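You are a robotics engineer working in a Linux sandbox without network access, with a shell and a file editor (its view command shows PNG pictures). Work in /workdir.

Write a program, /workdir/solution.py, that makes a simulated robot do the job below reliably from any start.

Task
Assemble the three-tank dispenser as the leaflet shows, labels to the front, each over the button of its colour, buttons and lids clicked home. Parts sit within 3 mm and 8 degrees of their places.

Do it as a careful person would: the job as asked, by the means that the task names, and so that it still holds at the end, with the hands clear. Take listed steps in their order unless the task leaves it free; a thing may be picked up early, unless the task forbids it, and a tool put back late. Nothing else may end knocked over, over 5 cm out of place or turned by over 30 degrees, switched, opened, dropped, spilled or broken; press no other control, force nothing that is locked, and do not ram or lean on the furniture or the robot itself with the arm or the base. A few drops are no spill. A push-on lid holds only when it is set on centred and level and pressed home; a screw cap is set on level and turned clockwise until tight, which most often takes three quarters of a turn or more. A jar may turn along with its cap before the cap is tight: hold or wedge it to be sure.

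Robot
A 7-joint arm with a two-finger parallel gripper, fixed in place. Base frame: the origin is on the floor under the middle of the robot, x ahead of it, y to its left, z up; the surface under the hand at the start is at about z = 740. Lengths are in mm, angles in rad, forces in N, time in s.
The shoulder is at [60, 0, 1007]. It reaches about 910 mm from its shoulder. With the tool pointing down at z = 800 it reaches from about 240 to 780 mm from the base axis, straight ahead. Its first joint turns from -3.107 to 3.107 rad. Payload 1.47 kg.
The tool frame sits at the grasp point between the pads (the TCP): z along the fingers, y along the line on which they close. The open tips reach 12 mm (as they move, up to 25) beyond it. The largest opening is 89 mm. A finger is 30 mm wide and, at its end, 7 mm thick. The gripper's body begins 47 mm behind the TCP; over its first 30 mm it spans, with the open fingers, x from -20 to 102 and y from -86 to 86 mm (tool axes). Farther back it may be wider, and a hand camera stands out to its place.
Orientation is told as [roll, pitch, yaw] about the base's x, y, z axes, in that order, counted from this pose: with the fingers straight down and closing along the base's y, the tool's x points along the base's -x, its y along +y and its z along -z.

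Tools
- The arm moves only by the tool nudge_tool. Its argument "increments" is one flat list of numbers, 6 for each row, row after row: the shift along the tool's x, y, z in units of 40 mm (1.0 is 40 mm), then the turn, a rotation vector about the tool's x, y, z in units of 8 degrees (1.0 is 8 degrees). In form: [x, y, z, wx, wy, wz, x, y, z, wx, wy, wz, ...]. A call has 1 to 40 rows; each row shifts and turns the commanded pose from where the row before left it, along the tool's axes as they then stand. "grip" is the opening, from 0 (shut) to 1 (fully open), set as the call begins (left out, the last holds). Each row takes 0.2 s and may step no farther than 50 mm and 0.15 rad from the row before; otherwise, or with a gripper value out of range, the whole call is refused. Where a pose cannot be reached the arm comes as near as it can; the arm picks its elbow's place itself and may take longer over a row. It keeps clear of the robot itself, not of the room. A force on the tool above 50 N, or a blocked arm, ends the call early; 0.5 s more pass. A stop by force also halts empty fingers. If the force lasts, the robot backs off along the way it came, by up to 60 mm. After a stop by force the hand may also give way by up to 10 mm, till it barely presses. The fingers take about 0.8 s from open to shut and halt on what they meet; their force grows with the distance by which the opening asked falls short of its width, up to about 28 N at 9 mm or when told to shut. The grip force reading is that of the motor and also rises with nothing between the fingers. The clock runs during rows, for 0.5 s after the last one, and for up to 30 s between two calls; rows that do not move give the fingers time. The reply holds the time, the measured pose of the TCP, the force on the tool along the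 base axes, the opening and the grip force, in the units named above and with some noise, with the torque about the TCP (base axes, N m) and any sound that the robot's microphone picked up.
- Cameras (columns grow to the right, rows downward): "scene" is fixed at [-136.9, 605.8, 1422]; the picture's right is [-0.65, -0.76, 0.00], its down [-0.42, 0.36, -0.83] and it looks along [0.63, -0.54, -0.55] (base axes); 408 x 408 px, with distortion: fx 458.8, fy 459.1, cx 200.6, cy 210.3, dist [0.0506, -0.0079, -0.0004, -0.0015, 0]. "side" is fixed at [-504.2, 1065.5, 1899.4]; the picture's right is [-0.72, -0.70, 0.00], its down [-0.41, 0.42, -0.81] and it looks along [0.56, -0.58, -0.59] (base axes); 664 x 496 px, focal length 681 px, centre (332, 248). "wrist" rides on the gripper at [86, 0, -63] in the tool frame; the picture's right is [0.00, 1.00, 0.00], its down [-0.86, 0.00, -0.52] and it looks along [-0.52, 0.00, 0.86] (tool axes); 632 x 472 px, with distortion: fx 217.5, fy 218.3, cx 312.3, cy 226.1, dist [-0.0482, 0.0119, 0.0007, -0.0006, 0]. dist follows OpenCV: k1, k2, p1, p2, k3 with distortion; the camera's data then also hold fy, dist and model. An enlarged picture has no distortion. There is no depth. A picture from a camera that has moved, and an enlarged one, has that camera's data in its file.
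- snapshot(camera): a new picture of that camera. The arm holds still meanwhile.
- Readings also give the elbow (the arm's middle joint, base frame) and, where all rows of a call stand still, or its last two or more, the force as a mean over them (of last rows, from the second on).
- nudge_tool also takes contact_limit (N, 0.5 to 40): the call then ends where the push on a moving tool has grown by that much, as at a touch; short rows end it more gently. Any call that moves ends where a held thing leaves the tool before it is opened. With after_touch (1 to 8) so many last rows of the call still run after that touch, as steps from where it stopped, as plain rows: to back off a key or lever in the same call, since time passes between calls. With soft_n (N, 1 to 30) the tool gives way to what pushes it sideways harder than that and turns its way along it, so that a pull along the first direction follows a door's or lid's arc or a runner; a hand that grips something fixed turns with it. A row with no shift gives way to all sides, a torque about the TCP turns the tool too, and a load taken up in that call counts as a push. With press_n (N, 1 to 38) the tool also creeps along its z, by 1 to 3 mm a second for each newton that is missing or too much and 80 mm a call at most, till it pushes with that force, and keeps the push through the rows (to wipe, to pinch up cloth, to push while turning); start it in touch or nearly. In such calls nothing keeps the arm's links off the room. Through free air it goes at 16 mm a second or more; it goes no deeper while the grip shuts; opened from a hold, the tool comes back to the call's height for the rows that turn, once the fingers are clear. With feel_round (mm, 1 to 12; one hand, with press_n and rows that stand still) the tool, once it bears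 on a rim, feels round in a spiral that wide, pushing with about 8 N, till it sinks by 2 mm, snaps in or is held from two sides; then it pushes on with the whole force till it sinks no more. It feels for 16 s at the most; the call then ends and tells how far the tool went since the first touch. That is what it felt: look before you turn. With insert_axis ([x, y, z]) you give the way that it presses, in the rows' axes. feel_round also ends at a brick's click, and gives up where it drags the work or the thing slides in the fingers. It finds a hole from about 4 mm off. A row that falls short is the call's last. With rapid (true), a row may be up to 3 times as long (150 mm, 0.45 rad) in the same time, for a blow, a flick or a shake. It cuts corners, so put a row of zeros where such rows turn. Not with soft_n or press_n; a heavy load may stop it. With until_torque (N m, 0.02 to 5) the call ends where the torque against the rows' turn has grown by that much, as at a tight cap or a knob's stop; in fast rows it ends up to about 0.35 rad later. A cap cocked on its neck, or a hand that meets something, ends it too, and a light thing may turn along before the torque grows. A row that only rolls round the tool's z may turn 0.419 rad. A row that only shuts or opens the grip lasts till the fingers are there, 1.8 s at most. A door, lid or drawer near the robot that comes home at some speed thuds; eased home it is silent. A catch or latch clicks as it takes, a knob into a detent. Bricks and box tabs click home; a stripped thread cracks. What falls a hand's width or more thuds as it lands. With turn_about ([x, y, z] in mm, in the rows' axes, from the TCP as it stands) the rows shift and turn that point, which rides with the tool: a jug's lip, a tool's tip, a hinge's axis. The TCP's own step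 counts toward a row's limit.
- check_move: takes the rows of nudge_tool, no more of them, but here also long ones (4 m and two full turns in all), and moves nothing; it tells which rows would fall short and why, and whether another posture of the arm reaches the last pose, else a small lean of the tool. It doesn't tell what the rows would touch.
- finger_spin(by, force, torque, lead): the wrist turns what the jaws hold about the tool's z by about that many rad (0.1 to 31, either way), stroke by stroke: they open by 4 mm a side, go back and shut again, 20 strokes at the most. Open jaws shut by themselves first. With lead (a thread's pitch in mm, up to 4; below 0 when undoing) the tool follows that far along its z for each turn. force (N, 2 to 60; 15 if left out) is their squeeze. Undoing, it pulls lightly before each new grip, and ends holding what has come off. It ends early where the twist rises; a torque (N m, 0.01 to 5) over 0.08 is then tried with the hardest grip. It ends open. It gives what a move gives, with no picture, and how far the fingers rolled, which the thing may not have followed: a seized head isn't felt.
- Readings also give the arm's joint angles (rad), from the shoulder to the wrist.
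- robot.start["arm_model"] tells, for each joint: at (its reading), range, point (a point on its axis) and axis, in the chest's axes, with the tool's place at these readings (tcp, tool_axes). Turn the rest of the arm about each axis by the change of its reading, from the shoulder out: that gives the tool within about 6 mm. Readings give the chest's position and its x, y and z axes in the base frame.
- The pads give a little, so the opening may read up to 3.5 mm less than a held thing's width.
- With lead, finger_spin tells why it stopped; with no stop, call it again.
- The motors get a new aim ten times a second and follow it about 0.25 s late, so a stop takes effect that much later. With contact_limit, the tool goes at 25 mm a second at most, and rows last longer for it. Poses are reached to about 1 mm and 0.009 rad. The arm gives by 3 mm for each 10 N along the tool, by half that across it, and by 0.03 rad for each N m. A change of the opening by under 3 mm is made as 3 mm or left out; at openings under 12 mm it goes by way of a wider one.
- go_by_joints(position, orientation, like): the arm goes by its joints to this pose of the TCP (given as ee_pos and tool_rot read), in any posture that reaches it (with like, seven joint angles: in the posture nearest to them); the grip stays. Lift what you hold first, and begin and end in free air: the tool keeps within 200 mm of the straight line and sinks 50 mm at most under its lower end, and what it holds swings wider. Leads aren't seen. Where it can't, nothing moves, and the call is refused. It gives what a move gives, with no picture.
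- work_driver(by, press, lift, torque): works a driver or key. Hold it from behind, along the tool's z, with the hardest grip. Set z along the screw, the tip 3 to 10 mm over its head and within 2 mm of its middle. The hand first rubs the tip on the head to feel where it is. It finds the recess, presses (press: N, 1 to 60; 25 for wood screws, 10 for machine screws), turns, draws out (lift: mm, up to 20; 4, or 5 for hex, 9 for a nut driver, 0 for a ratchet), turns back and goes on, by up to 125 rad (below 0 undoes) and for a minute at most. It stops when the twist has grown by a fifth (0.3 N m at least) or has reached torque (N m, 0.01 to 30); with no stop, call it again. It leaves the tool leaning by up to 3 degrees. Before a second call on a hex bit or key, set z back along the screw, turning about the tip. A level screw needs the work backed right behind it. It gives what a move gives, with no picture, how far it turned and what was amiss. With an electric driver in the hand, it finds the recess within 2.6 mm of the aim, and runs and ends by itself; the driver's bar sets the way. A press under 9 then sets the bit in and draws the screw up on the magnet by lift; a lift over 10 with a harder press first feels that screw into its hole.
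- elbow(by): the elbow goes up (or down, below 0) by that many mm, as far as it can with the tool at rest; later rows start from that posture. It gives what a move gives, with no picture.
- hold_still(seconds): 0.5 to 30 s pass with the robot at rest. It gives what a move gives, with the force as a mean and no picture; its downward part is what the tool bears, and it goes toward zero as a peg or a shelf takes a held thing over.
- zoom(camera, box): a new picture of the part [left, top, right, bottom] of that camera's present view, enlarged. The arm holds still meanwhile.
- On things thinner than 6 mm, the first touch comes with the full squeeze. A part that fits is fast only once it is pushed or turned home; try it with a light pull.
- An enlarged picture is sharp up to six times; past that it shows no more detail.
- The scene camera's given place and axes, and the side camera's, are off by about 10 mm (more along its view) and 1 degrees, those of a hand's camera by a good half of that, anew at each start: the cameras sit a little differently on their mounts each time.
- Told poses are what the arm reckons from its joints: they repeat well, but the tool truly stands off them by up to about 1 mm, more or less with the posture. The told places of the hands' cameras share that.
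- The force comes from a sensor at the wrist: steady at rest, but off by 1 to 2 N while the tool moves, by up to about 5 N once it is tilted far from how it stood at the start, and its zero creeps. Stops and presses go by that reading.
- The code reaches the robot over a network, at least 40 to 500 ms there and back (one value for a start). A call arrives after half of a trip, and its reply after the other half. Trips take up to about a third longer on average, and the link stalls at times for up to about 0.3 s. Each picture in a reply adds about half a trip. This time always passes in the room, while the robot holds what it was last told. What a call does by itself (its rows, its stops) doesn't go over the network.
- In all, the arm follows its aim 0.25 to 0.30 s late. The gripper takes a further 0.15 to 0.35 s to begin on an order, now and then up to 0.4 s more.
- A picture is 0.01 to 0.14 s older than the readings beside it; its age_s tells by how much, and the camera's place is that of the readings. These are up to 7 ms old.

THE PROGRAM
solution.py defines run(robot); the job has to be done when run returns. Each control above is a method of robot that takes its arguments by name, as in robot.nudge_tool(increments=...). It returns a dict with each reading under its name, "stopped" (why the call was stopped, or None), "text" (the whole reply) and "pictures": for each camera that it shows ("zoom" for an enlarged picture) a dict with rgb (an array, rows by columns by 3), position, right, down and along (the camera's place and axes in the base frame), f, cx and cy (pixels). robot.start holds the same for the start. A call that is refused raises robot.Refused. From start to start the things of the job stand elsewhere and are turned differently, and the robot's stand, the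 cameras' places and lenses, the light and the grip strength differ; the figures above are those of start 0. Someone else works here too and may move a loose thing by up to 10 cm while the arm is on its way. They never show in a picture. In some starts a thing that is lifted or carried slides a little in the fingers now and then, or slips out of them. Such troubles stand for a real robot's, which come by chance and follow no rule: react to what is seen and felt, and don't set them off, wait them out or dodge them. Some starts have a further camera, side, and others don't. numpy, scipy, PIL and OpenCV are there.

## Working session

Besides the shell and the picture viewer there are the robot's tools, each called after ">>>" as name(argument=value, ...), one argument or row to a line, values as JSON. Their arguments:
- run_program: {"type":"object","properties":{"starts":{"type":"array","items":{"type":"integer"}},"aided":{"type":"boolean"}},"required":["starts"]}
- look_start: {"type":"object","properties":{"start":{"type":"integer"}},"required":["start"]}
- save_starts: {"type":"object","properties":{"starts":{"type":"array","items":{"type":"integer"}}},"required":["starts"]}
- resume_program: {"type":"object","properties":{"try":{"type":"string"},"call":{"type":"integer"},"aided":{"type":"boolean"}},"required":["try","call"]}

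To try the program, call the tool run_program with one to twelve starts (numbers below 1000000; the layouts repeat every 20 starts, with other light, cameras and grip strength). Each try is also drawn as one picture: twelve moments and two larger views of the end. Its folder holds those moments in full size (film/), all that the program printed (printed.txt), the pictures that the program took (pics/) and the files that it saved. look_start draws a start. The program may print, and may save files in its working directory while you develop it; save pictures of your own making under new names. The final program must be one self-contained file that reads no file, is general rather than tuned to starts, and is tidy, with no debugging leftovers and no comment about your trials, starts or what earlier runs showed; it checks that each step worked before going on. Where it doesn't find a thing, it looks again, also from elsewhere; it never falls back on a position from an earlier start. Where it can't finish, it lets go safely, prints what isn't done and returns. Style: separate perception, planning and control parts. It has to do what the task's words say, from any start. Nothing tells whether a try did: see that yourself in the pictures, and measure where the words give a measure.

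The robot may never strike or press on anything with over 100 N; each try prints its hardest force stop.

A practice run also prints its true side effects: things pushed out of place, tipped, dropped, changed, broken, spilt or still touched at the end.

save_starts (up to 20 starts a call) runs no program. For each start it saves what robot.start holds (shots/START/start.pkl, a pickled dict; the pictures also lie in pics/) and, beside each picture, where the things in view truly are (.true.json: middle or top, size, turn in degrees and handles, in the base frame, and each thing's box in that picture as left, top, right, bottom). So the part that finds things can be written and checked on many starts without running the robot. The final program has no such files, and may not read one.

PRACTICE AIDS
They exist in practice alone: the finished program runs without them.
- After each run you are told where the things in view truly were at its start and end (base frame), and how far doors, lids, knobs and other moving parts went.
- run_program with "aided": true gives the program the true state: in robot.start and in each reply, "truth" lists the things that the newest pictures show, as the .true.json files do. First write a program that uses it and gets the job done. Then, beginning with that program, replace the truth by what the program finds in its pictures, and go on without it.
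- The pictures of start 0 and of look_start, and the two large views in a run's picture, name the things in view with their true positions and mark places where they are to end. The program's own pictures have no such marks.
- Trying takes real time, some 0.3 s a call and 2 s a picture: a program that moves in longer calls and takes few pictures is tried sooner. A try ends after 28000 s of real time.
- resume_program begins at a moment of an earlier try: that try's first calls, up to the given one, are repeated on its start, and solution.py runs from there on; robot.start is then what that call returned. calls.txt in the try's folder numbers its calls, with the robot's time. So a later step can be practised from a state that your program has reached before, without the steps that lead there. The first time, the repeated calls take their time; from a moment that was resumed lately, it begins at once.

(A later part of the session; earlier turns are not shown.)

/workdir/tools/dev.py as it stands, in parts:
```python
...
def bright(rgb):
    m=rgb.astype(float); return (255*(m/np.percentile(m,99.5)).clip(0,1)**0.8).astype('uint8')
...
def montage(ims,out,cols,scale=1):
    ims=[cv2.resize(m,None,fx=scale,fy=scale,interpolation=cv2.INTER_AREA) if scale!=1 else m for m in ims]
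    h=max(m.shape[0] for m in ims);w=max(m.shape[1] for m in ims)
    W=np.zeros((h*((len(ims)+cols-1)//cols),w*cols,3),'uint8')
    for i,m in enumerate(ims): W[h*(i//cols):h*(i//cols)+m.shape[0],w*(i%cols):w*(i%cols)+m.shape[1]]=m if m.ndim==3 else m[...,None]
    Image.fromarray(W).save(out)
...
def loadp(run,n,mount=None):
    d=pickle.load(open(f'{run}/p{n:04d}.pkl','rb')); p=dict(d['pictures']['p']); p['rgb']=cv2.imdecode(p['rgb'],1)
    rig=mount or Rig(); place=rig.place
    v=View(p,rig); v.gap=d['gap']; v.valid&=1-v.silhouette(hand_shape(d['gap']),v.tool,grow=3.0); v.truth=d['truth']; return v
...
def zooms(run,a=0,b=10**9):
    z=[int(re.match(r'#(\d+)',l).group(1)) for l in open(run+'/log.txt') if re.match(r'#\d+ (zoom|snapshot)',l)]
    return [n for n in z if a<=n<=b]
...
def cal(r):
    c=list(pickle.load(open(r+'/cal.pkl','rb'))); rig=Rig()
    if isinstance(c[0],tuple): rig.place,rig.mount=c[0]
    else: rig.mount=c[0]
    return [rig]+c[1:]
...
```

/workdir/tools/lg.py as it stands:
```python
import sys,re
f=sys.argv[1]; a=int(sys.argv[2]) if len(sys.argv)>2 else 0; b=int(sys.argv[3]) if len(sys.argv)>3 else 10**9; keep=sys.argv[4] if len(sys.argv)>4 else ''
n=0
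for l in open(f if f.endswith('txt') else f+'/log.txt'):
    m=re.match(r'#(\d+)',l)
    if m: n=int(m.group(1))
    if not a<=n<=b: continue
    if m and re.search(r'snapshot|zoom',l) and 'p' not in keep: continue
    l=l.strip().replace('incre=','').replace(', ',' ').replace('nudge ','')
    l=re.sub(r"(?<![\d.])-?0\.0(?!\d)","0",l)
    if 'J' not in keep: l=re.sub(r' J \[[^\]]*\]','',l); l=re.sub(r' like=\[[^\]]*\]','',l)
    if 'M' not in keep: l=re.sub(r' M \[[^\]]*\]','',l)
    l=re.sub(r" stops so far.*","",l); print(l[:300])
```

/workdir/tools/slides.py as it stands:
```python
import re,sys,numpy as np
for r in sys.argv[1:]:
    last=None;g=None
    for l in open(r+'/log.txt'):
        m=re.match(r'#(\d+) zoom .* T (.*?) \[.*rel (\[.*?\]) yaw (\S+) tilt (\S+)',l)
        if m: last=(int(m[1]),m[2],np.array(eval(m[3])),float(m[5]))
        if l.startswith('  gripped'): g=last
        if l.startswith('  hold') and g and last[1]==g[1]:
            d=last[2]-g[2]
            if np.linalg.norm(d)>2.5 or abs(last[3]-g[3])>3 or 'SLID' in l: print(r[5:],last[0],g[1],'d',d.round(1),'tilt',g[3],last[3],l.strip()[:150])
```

```bash
cd /workdir; python3 tools/lg.py runs/022_start3 158 199 | cut -c1-170; python3 tools/lg.py runs/022_start3 462 474 J | cut -c1-280 | head -22
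```

```text
#158 [-3.0 0 -1.3 0 0 0 3] -> 240.0 [495.1 -5.1 840.5] [0.1 2.7 0.2] F [-28.37 0.81 6.57] gap 25.9 28.1
#159 [-3.0 0.2 -1.5 0 0 0 3] -> 241.2 [495.5 -5.2 840.7] [0.1 3.4 0.2] F [-33.48 0.82 5.6] gap 25.9 28.2
#160 [-3.0 0.2 -1.3 0 0 0 3] -> 242.4 [497.3 -5.0 841.5] [0.1 3.6 0.2] F [-36.11 0.42 5.99] gap 25.9 27.9
#161 [-2.3 0.1 -1.3 0 0 0 3] -> 243.6 [500.5 -5.1 843.5] [-0.1 3.4 0.3] F [-34.25 0.98 6.62] gap 25.9 27.6
#162 [-3.0 0.2 -1.5 0 0 0 3] -> 244.9 [512.9 -5.1 848.4] [0 1.0 0] F [-16.52 -1.08 3.5] gap 25.9 27.8
#163 [5.8 -0.7 1.5 0 0.6 0.2 3] -> 246.1 [512.9 -5.1 848.4] [0 1.2 0] F [-5.66 -0.45 1.78] gap 25.9 27.5
#164 [1.4 -0.1 -0.6 0 0 0 3] -> 247.3 [512.6 -5.0 848.9] [0 1.1 0] F [-1.45 -0.3 -1.42] gap 25.9 27.6
driven: short -13.8 force 16.3 clicks 0 side [-13.82   0.34  -8.83]
hold 0.78 59 [ 2.14 -0.09 -0.57 -0.03 -1.11  0.  ] | slid 0.8 69 [  2.92   0.11   0.72   0.01 -12.97   0.04]
#166 [31.1 0.4 9.7 0.1 -0.5 0 2] -> 248.5 [481.7 -4.8 840.1] [-0.1 0.3 0.1] F [-0.3 0.1 -0.4] gap 25.9 28.2
#167 [7.0 0 0 0 0 0 1] -> 249.3 [475.3 -4.6 840.2] [-0.1 0.3 0] F [-0.4 0 -0.1] gap 25.9 27.7
hold 0.71 51 [ 0.07 -0.04 -0.09 -0.02  0.4   0.01] | slid 0.69 56 [ 4.68  0.09 -3.75 -0.   -6.62  0.02]
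seat 0.94 156 [ 0.09 -0.28  0.14  0.    0.   -0.  ]
#169 [2.4 0 -0.6 0 0.7 0 1] -> 250.3 [472.5 -5.1 840.9] [0 1.1 0] F [-0.5 -0.1 -0.3] gap 25.9 28.1
#170 [0 0 0 0 0 0 2] -> 251.3 [472.7 -5.1 841.0] [-0.1 1.0 0] F [-0.48 -0.03 -0.25] gap 25.9 27.8
#171 [-7.0 0 -0.1 0 0 0 1] conta=6.0 -> 252.2 [479.4 -4.6 840.9] [-0.1 1.1 0.1] F [-0.5 -0.2 -0.6] gap 25.9 27.7
#172 [-21.0 0 -0.4 0 0 0 9] conta=5.0 -> 254.6 [500.2 -4.7 840.4] [-0.1 1.0 0] F [-0.5 -0.4 -0.5] gap 25.9 28.0
felt [-3.8   0.06  0.3 ]
#173 [-3.0 -0.1 0 0 0 0 3] -> 255.8 [502.8 -4.9 840.1] [-0.1 1.0 0] F [-0.46 0.41 -0.67] gap 25.9 28.2
driven: short -6.4 force 0 clicks 0 side [-6.4   0.26  0.6 ]
hold 0.64 48 [-0.18 -0.    0.3  -0.02  0.03  0.01] | slid 0.77 76 [  1.87  -0.05   2.4    0.   -26.29   0.02] SLID
#175 [24.0 0.1 0.4 0 0 0 2] -> 257.0 [479.5 -4.4 840.3] [-0.1 1.0 0.1] F [0 0 0.1] gap 25.9 27.8
#176 [7.0 0 0.1 0 0 0 1] -> 257.8 [472.0 -4.3 840.0] [0 1.0 0.1] F [-0.4 0 -0.2] gap 25.9 27.4
hold 0.7 71 [-0.33 -0.06  0.46 -0.    1.72 -0.  ] | slid 0.69 72 [ 1.39 -0.09 -2.46 -0.01 -5.99  0.  ]
seat 0.92 180 [ 0.   -0.13  0.22  0.    0.   -0.01]
#178 [-10.5 0.3 -0.9 0 24.6 0 5] -> 259.7 [483.0 -3.6 838.4] [0 25.7 -0.1] F [-0.4 -0.6 -0.3] gap 25.9 27.6
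#179 [0 0 0 0 0 0 2] -> 260.7 [482.8 -3.9 838.6] [0 25.5 -0.1] F [-0.43 -0.53 -0.27] gap 25.9 27.6
#180 [-6.3 0 -3.0 0 0 0 1] conta=6.0 -> 261.6 [489.9 -4.9 838.8] [0 25.6 -0.1] F [-0.6 0.1 -0.1] gap 25.9 27.8
#181 [0.2 0.3 -0.5 0.1 0 -0.1 1] -> 262.4 [490.1 -4.7 839.6] [0 25.5 -0.1] F [-0.6 0 -0.1] gap 25.9 27.8
#182 [-18.9 0 -9.1 0 0 0 9] conta=5.0 -> 264.8 [510.6 -4.7 839.7] [-0.1 25.6 -0.2] F [-1.6 -1.4 -0.7] gap 25.9 27.8
felt [-3.62  0.33 -0.07]
#183 [-2.7 -0.2 -1.2 0 0 0 3] -> 266.0 [512.3 -4.6 839.5] [0 25.7 -0.1] F [-5.7 -1.22 1.82] gap 25.9 27.7
#184 [1.4 -0.2 0.1 0 0 0 3] -> 267.2 [512.2 -4.6 839.5] [0 25.5 -0.1] F [-1.63 -0.92 0.18] gap 25.9 28.0
driven: short -5.2 force 5.3 clicks 0 side [-5.22  0.23  0.13]
hold 0.8 36 [-0.3  -0.    0.21 -0.01  0.59  0.02] | slid 0.82 100 [  1.61  -0.04   7.1   -0.01 -25.43   0.06]
#186 [20.1 0.1 10.7 -0.1 0 0.1 2] -> 268.5 [489.8 -4.3 839.7] [0 25.5 -0.1] F [-0.3 -0.2 -0.1] gap 25.9 27.8
#187 [6.3 0 3.0 0 0 0 1] -> 269.3 [483.0 -4.2 839.1] [0 25.5 -0.1] F [-0.5 0 -0.1] gap 25.9 27.7
hold 0.38 61 [-0.3  -0.03  0.91 -0.01 -0.15  0.01] | slid 0.38 61 [-0.74 -0.04  1.78 -0.    0.47  0.  ]
seat 0.92 210 [ 0.29 -0.19  0.31  0.    0.    0.  ]
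#189 [-1.0 0 0.6 0 -0.4 0 1] -> 270.4 [483.2 -4.3 838.0] [0 25.6 -0.1] F [-0.3 -0.1 -0.1] gap 25.9 28.1
#190 [0 0 0 0 0 0 2] -> 271.4 [483.2 -4.3 838.1] [0 25.5 -0.1] F [-0.27 -0.06 -0.04] gap 25.9 27.7
#191 [-6.3 0 -3.0 0 0 0 1] conta=6.0 -> 272.3 [490.5 -4.5 838.0] [-0.1 25.1 -0.1] F [-0.7 -0.3 0] gap 25.9 28.0
#192 [0.1 0 -0.4 0 0 -0.1 1] -> 273.1 [490.3 -4.5 839.0] [-0.1 24.9 -0.2] F [-0.6 -0.6 -0.5] gap 25.9 28.4
#193 [-19.0 0 -8.9 0 0 0 9] conta=5.0 -> 275.6 [511.4 -4.7 838.6] [-0.1 24.9 -0.2] F [-0.7 -0.4 -0.2] gap 25.9 28.5
felt [-3.74  0.29  0.02]
#194 [-2.7 -0.1 -1.2 0 0 0 3] -> 276.8 [511.8 -4.8 838.8] [0 25.3 -0.1] F [-5.87 -0.06 2.13] gap 25.9 28.5
#195 [1.5 0 0.1 0 0 0 3] -> 278.0 [511.8 -4.8 838.8] [0 25.2 0] F [-3.89 0.35 1.13] gap 25.9 27.7
driven: short -4.1 force 5.6 clicks 0 side [-4.14  0.39 -0.18]
hold 0.76 37 [-0.26 -0.    0.38 -0.03  0.79  0.04] | slid 0.8 95 [  2.72   0.04   6.07  -0.02 -25.3    0.05]
#197 [20.2 0 10.5 0 0 0.1 2] -> 279.3 [490.0 -4.7 838.4] [0 25.1 -0.1] F [-0.6 -0.2 -0.1] gap 25.9 27.4
#198 [6.3 0 3.0 0 0 0 1] -> 280.1 [482.8 -4.1 838.1] [0 25.1 0] F [-0.5 -0.4 -0.3] gap 25.9 28.3
TROUBLE button 1 the button doesn't go in
#199 [0 0 0 0 0 0 2] -> 281.1 [483.1 -4.4 838.1] [0 25.1 -0.1] F [-0.48 -0.45 -0.33] gap 25.9 27.7
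ASIDE button 0 [386.92 -97.25 740.  ] [389.71 -97.07 766.97  -0.01  24.36  -0.02]
#462 [71.4 -51.9 154.9 0 0 231.7 34] -> 677.0 [671.7 279.4 876.9] [0.1 0.1 60.0] F [-0.7 -0.4 -0.3] gap 41.6 0.1 J [3.06 -1.05 -2.12 1.07 -0.85 1.41 2.88]
#463 [0 0 0 0 0 0 1] grip=0.52 -> 678.2 [671.7 279.4 877.0] [0.1 0.1 60.1] F [-0.69 -0.32 -0.26] gap 45.5 0 J [3.06 -1.05 -2.12 1.07 -0.85 1.41 2.87]
#465 [0 0 67.6 0 0 0 9] conta=6.0 -> 681.7 [671.7 278.7 809.8] [0.1 0.1 60.1] F [-0.7 -0.7 -0.2] gap 45.5 0 J [3.05 -1.13 -2.15 1.14 -0.9 1.29 2.91]
seen (0.98 1.0 -0.72 0.02) [-0.66  1.9   0.   -0.    0.   -0.  ]
#467 [0.7 1.9 0 0 0 0 1] -> 682.7 [669.4 279.7 809.4] [0.1 0.1 60.1] F [-0.9 -0.3 -0.3] gap 45.5 0.1 J [3.04 -1.13 -2.15 1.16 -0.9 1.29 2.91]
#468 [0 0 45.0 0 0 0 6] conta=6.0 -> 685.1 [669.0 279.8 764.5] [0.1 0.1 60.1] F [-1.0 -0.3 -0.1] gap 45.5 0.1 J [3.05 -1.19 -2.18 1.17 -0.94 1.22 2.93]
seen (0.99 1.0 -1.37 0.02) [ 0.06 -0.02  0.    0.    0.    0.  ]
#470 [0 0 0 0 0 0 1] grip=0 -> 687.3 [669.1 279.8 765.0] [0 0.1 60.1] F [-0.82 -0.29 0.41] gap 28.3 27.8 J [3.05 -1.19 -2.18 1.17 -0.94 1.22 2.93]
gripped 0.57 208 [ 1.58 -0.25  0.56 -0.   -0.11  0.04]
check would fall short: row 5 6 7 8 (row 5: joint 1 7 at its end (1 is at the shoulder); short by 6.0 mm and 0.105 rad; another posture of the arm reaches the last pose)
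NOWAY [548.93  -4.13 908.  ] True
TROUBLE ring 1 there is no clear way
#473 [0 0 0 0 0 0 2] -> 689.1 [669.1 279.8 765.0] [0 0.1 60.1] F [-0.65 -0.17 0.88] gap 28.3 28.2 J [3.05 -1.19 -2.18 1.17 -0.94 1.22 2.93]
ASIDE ring 0 [536.5  397.87 740.  ] [535.1  397.2  765.    -0.04   0.11  35.01]
check would fall short: row 7 8 9 10 11 12 13 14 15 16 17 (row 7: joint 1 7 at its end (1 is at the shoulder); short by 13.0 mm and 0.017 rad; another posture of the arm reaches the last pose)
NOWAY [535.1 397.2 783. ] True
ASIDE ring 0 [536.48 427.87 740.  ] [534.94 428.12 765.    -0.     0.11   0.  ]
check would fall short: row 5 6 7 8 9 10 11 12 13 14 15 16 17 18 19 20 21 22 23 24 25 26 27 28 29 30 31 32 (row 5: joint 1 7 at its end (1 is at the shoulder); short by 16.0 mm and 0 rad; another posture of the arm reaches the last pose)
NOWAY [534.94 428.12 783.  ] True
ASIDE ring 0 [506.5  397.85 740.  ] [504.97 398.1  765.    -0.     0.11   0.  ]
check would fall short: row 5 6 7 8 (row 5: joint 1 7 at its end (1 is at the shoulder); short by 17.0 mm and 0 rad; another posture of the arm reaches the last pose)
NOWAY [504.97 398.1  783.  ] True
```

```bash
cd /workdir; python3 tools/lg.py runs/022_start3 140 166 pM | cut -c1-200; grep "^#1\(68\|74\|77\|85\) " runs/022_start3/log.txt | cut -c1-200; cat > /tmp/a.py <<'E'
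exec(open('/workdir/tools/dev.py').read())
r='runs/022_start3'; rig=cal(r)[0]
z=zooms(r,144,177)
montage([bright(loadp(r,n,rig).rgb) for n in z],'view/a.png',3,0.6); print(z)
E
python3 /tmp/a.py
```

```text
#140 [0 0 66.0 0 0 0 9] conta=6.0 -> 216.6 [336.1 -338.3 813.1] [0 0.2 -17.8] F [0.1 -0.1 0] M [0 0 0.01] gap 39.9 0.2
#141 zoom [264 221 369 300] T yellow push button [347.0 -343.0 753.0] rel [-12.1 -1.1 60.1] yaw -107.0 tilt 90
seen (0.99 1.0 0.06 0.26) [ 0.02 -0.93  0.    0.   -0.    0.95]
#142 [0 -1.0 0 0 0 -0.9 1] -> 217.6 [336.5 -338.8 813.3] [-0.1 0.2 -16.8] F [-0.4 0.2 -0.1] M [-0.04 -0.06 -0.01] gap 39.9 0
#143 [0 0 45.0 0 0 0 6] conta=6.0 -> 220.0 [335.8 -339.0 768.1] [-0.1 0.2 -16.8] F [-0.3 0.1 -0.2] M [-0.01 -0.06 0] gap 39.9 0.1
#144 zoom [264 270 369 349] T yellow push button [347.0 -343.0 753.0] rel [-11.9 -0.6 15.1] yaw -107.0 tilt 90
seen (0.98 1.0 -0.05 0.34) [ 0.1  -0.13 -0.   -0.   -0.   -0.13]
#145 [0 0 0 0 0 0 1] grip=0 -> 221.6 [335.8 -339.0 768.4] [-0.1 0.2 -16.8] F [-0.37 0.12 -0.08] M [-0.02 -0.06 0] gap 25.9 27.7
#146 zoom [259 267 373 352] T yellow push button [347.0 -343.0 753.0] rel [-11.9 -0.6 15.4] yaw -107.0 tilt 90
gripped 0.91 70 [ 0.04  0.05 -0.52  0.11 -0.23 -0.01]
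#148 [-109.0 346.9 -72.3 0.1 0.2 -17.0 30] -> 228.9 [474.2 -4.7 840.0] [0 0.2 0.3] F [-0.2 -0.1 -0.7] M [0.01 -0.05 0] gap 25.9 28.2
#149 zoom [239 254 393 369] T yellow push button [478.0 -5.0 807.0] rel [-3.9 -0.3 33.0] yaw -90.0 tilt 90
hold 0.54 51 [-0.59  0.05 -0.39 -0.01 -0.08  0.01] | slid 0.54 51 [-1.78  0.   -3.35  0.02  1.48 -0.02]
seat 0.9 160 [ 0.61 -0.2   0.27  0.    0.   -0.01]
#150 [-1.2 -0.2 -0.7 0 0.1 0 1] -> 230.0 [474.1 -4.6 839.8] [0 0.2 0.3] F [-0.3 -0.1 -0.6] M [0.01 -0.07 0] gap 25.9 27.9
#151 [0 0 0 0 0 0 2] -> 231.0 [474.1 -4.7 839.8] [0 0.2 0.3] F [-0.26 -0.1 -0.71] M [0.01 -0.04 -0.01] gap 25.9 27.5
#152 [-7.0 0 0 0 0 0 1] conta=6.0 -> 231.8 [482.0 -4.9 840.1] [-0.1 0.2 0.3] F [-0.4 -0.2 -0.3] M [0.02 -0.08 -0.01] gap 25.9 27.7
#153 [-21.0 0 -0.1 0 0 0 9] conta=5.0 -> 234.0 [493.8 -4.7 840.3] [-0.1 0.2 0.3] F [-1.3 -0.1 0.4] M [0 -0.04 -0.01] gap 25.9 27.2 stopped in row 8: the force on the tool changed by as much as was ask
felt [ 4.98  0.04 -0.23]
#154 [-3.0 0 -0.2 0 0 0 3] -> 235.2 [494.0 -4.9 840.0] [0 0.7 0.2] F [-7.21 0.03 2.13] M [0.04 0.1 -0.01] gap 25.9 27.3
#155 [-3.0 0 -0.6 0 0 0 3] -> 236.4 [494.3 -4.8 840.1] [0 1.1 0.1] F [-13.01 -1.01 4.82] M [0.04 0.21 -0.03] gap 25.9 28.2
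#156 [-3.0 -0.2 -1.1 0 0 0 3] -> 237.6 [494.6 -5.1 840.3] [0 1.6 0.2] F [-18.39 -0.37 5.66] M [0.05 0.36 0] gap 25.9 27.9
#157 [-3.0 -0.1 -1.3 0 0 0 3] -> 238.8 [494.9 -5.1 840.4] [0 2.2 0.2] F [-23.08 -0.26 5.74] M [0.03 0.52 0] gap 25.9 27.1
#158 [-3.0 0 -1.3 0 0 0 3] -> 240.0 [495.1 -5.1 840.5] [0.1 2.7 0.2] F [-28.37 0.81 6.57] M [0.05 0.61 0.02] gap 25.9 28.1
#159 [-3.0 0.2 -1.5 0 0 0 3] -> 241.2 [495.5 -5.2 840.7] [0.1 3.4 0.2] F [-33.48 0.82 5.6] M [0.06 0.79 0.02] gap 25.9 28.2
#160 [-3.0 0.2 -1.3 0 0 0 3] -> 242.4 [497.3 -5.0 841.5] [0.1 3.6 0.2] F [-36.11 0.42 5.99] M [0.04 0.89 0.01] gap 25.9 27.9
#161 [-2.3 0.1 -1.3 0 0 0 3] -> 243.6 [500.5 -5.1 843.5] [-0.1 3.4 0.3] F [-34.25 0.98 6.62] M [-0.06 0.82 0.08] gap 25.9 27.6
#162 [-3.0 0.2 -1.5 0 0 0 3] -> 244.9 [512.9 -5.1 848.4] [0 1.0 0] F [-16.52 -1.08 3.5] M [0 0.05 -0.06] gap 25.9 27.8
#163 [5.8 -0.7 1.5 0 0.6 0.2 3] -> 246.1 [512.9 -5.1 848.4] [0 1.2 0] F [-5.66 -0.45 1.78] M [-0.01 -0.06 -0.02] gap 25.9 27.5
#164 [1.4 -0.1 -0.6 0 0 0 3] -> 247.3 [512.6 -5.0 848.9] [0 1.1 0] F [-1.45 -0.3 -1.42] M [0 -0.06 -0.01] gap 25.9 27.6
driven: short -13.8 force 16.3 clicks 0 side [-13.82   0.34  -8.83]
#165 zoom [249 249 384 351] T yellow push button [501.0 -6.0 814.0] rel [10.9 -1.0 35.1] yaw -90.0 tilt 47
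hold 0.78 59 [ 2.14 -0.09 -0.57 -0.03 -1.11  0.  ] | slid 0.8 69 [  2.92   0.11   0.72   0.01 -12.97   0.04]
#166 [31.1 0.4 9.7 0.1 -0.5 0 2] -> 248.5 [481.7 -4.8 840.1] [-0.1 0.3 0.1] F [-0.3 0.1 -0.4] M [-0.01 -0.03 -0.01] gap 25.9 28.2
#168 zoom [239, 255, 392, 369] T yellow push button [464.0, -6.0, 805.0] rel [11.1, -1.3, 35.3] yaw -90.0 tilt 48 
#174 zoom [249, 252, 383, 352] T yellow push button [491.0, -6.0, 806.0] rel [11.2, -1.0, 34.3] yaw -90.0 tilt 47 
#177 zoom [237, 255, 394, 373] T yellow push button [460.0, -5.0, 806.0] rel [11.4, -0.7, 34.2] yaw -90.0 tilt 47 
#185 zoom [241, 248, 391, 360] T yellow push button [487.0, -5.0, 813.0] rel [11.3, -0.5, 34.8] yaw -90.0 tilt 22 
[144, 146, 149, 165, 168, 174, 177]
```

View /workdir/view/a.png

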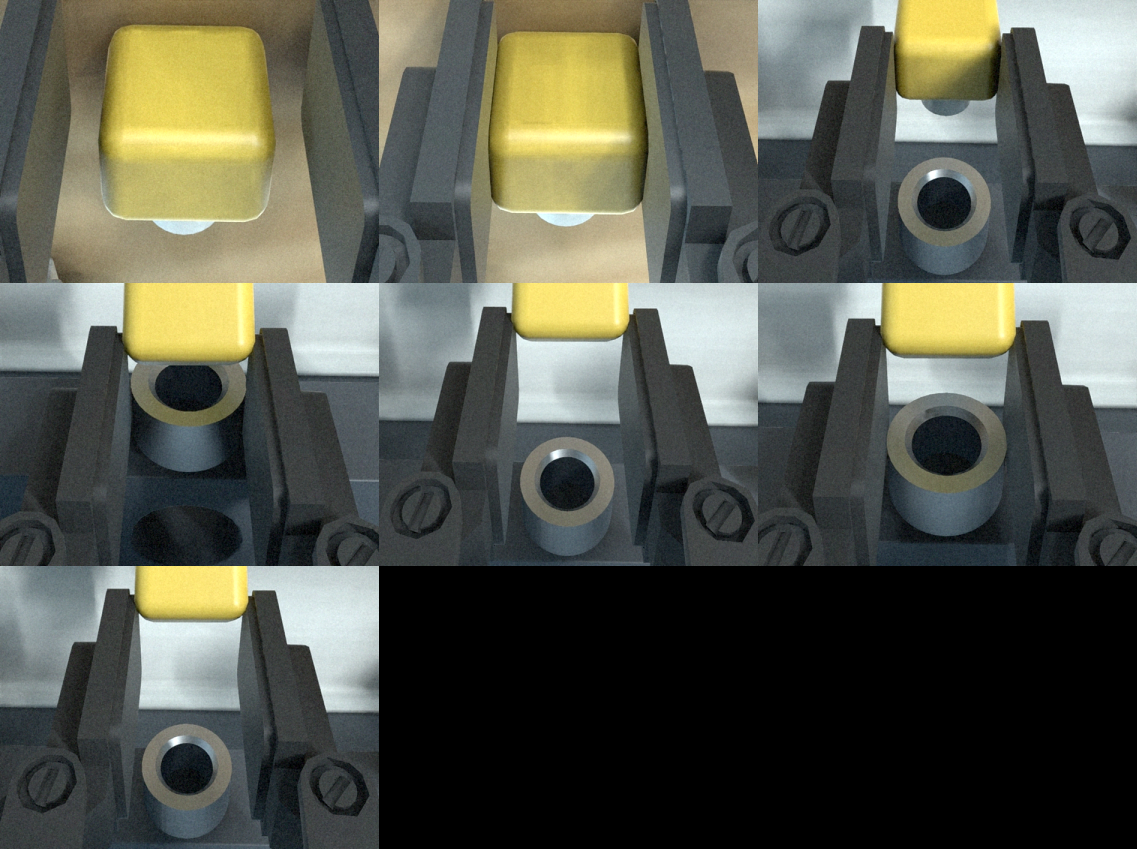

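```bash
cd /workdir; python3 tools/slides.py runs/022* | cut -c1-190; cat > tools/stats.py <<'E'
import re,sys,collections,numpy as np
S=collections.defaultdict(list)
for r in sys.argv[1:]:
    for l in open(r+'/log.txt'):
        w=l.split()
        if l.startswith('PICK'): kind=w[1]
        if l.startswith('====='): step=w[1]
        if l.startswith('  hold'): S['hold',kind].append(max(float(w[1]),float(l.split('| slid')[1].split()[0])))
        if l.startswith('  gripped'): S['gripped',kind].append(float(w[1]))
        if l.startswith('  seen'): S['seen',kind].append(float(w[1].strip('(,')))
        if l.startswith('  placed'): S['placed',w[1]].append(float(w[2].strip('(,')))
        if l.startswith('  seat'): S['seat',step].append(float(w[1]))
for k in sorted(S): print(*k,len(S[k]),'low',sorted(S[k])[:6],'median',np.median(S[k]).round(2))
E
python3 tools/stats.py runs/022* runs/021_start7
```

```text
022_start1 164 yellow push button d [-0.7  0.6  2.5] tilt 90.0 87.0 hold 0.98 51 [-0.33  0.02 -2.45 -0.02  1.35  0.01] | slid 0.97 50 [ 0.29  0.03 -2.95 -0.02  1.1   0.01]
022_start3 149 yellow push button d [ 8.   0.3 17.6] tilt 90.0 90.0 hold 0.54 51 [-0.59  0.05 -0.39 -0.01 -0.08  0.01] | slid 0.54 51 [-1.78  0.   -3.35  0.02  1.48 -0.02]
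022_start3 165 yellow push button d [22.8 -0.4 19.7] tilt 90.0 47.0 hold 0.78 59 [ 2.14 -0.09 -0.57 -0.03 -1.11  0.  ] | slid 0.8 69 [  2.92   0.11   0.72   0.01 -12.97   0.04]
022_start3 168 yellow push button d [23.  -0.7 19.9] tilt 90.0 48.0 hold 0.71 51 [ 0.07 -0.04 -0.09 -0.02  0.4   0.01] | slid 0.69 56 [ 4.68  0.09 -3.75 -0.   -6.62  0.02]
022_start3 174 yellow push button d [23.1 -0.4 18.9] tilt 90.0 47.0 hold 0.64 48 [-0.18 -0.    0.3  -0.02  0.03  0.01] | slid 0.77 76 [  1.87  -0.05   2.4    0.   -26.29   0.02] SLID
022_start3 177 yellow push button d [23.3 -0.1 18.8] tilt 90.0 47.0 hold 0.7 71 [-0.33 -0.06  0.46 -0.    1.72 -0.  ] | slid 0.69 72 [ 1.39 -0.09 -2.46 -0.01 -5.99  0.  ]
022_start3 185 yellow push button d [23.2  0.1 19.4] tilt 90.0 22.0 hold 0.8 36 [-0.3  -0.    0.21 -0.01  0.59  0.02] | slid 0.82 100 [  1.61  -0.04   7.1   -0.01 -25.43   0.06]
022_start3 188 yellow push button d [24.1 -0.3 19.3] tilt 90.0 22.0 hold 0.38 61 [-0.3  -0.03  0.91 -0.01 -0.15  0.01] | slid 0.38 61 [-0.74 -0.04  1.78 -0.    0.47  0.  ]
022_start3 196 yellow push button d [23.8  0.4 19.8] tilt 90.0 23.0 hold 0.76 37 [-0.26 -0.    0.38 -0.03  0.79  0.04] | slid 0.8 95 [  2.72   0.04   6.07  -0.02 -25.3    0.05]
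022_start3 202 yellow push button d [23.8  1.  19.2] tilt 90.0 23.0 hold 0.31 82 [ 0.16  0.   -0.15 -0.01 -0.41  0.01] | slid 0.31 83 [ 3.74  0.11 -7.81 -0.   -7.03  0.01]
022_start4 117 drip tray d [-1.  -0.3  3. ] tilt 0.0 3.0 hold 0.56 213 [-0.55 -0.16 -2.05 -0.2   1.38  0.07] | slid 0.77 212 [-0.45  0.18 -3.79  0.02  3.05  0.08] SLID
022_start8 425 pink label tank d [-0.4  0.1  2.5] tilt 0.0 0.0 hold 0.75 251 [-0.88  0.04 -3.59 -0.03  0.83 -0.02] | slid 0.75 250 [-0.88  0.03 -3.63 -0.03  0.86 -0.02]
gripped button 26 low [0.64, 0.88, 0.91, 0.91, 0.92, 0.94] median 0.96
gripped lid 20 low [0.44, 0.48, 0.48, 0.53, 0.54, 0.55] median 0.7
gripped ring 22 low [0.57, 0.57, 0.6, 0.63, 0.67, 0.68] median 0.78
gripped tank 19 low [0.6, 0.62, 0.67, 0.69, 0.7, 0.73] median 0.81
gripped tray 9 low [0.6, 0.61, 0.63, 0.64, 0.73, 0.74] median 0.73
gripped valve 27 low [0.72, 0.78, 0.78, 0.79, 0.79, 0.8] median 0.84
hold button 34 low [0.31, 0.38, 0.5, 0.54, 0.7, 0.71] median 0.99
hold lid 19 low [0.8, 0.82, 0.83, 0.83, 0.84, 0.84] median 0.87
hold ring 21 low [0.79, 0.8, 0.82, 0.82, 0.82, 0.83] median 0.84
hold tank 23 low [0.65, 0.68, 0.69, 0.72, 0.73, 0.73] median 0.75
hold tray 11 low [0.66, 0.71, 0.71, 0.74, 0.75, 0.75] median 0.75
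hold valve 27 low [0.84, 0.85, 0.85, 0.85, 0.85, 0.85] median 0.86
placed button 45 low [0.3, 0.35, 0.46, 0.95, 0.96, 0.96] median 0.99
placed lid 38 low [0.81, 0.82, 0.82, 0.82, 0.82, 0.82] median 0.84
placed ring 21 low [0.51, 0.57, 0.59, 0.61, 0.64, 0.66] median 0.69
placed tank 24 low [0.63, 0.65, 0.65, 0.65, 0.66, 0.67] median 0.72
placed tray 15 low [0.88, 0.88, 0.89, 0.89, 0.89, 0.89] median 0.9
placed valve 21 low [0.9, 0.91, 0.91, 0.91, 0.91, 0.91] median 0.92
seat button 72 low [0.83, 0.85, 0.86, 0.86, 0.86, 0.87] median 0.91
seat lid 57 low [0.44, 0.45, 0.45, 0.45, 0.45, 0.46] median 0.54
seat ring 42 low [0.53, 0.67, 0.68, 0.7, 0.7, 0.7] median 0.81
seat tank 47 low [0.67, 0.7, 0.71, 0.72, 0.73, 0.73] median 0.76
seat tray 25 low [0.73, 0.78, 0.79, 0.79, 0.8, 0.81] median 0.83
seat valve 42 low [0.67, 0.68, 0.69, 0.71, 0.73, 0.74] median 0.79
seen button 53 low [0.11, 0.96, 0.97, 0.98, 0.98, 0.98] median 0.99
seen lid 40 low [0.75, 0.77, 0.78, 0.78, 0.79, 0.8] median 0.83
seen ring 46 low [0.03, 0.87, 0.89, 0.9, 0.9, 0.91] median 0.96
seen tank 38 low [0.62, 0.62, 0.66, 0.7, 0.7, 0.74] median 0.86
seen tray 18 low [0.79, 0.8, 0.81, 0.82, 0.82, 0.83] median 0.84
seen valve 56 low [0.8, 0.83, 0.84, 0.85, 0.85, 0.86] median 0.89
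```

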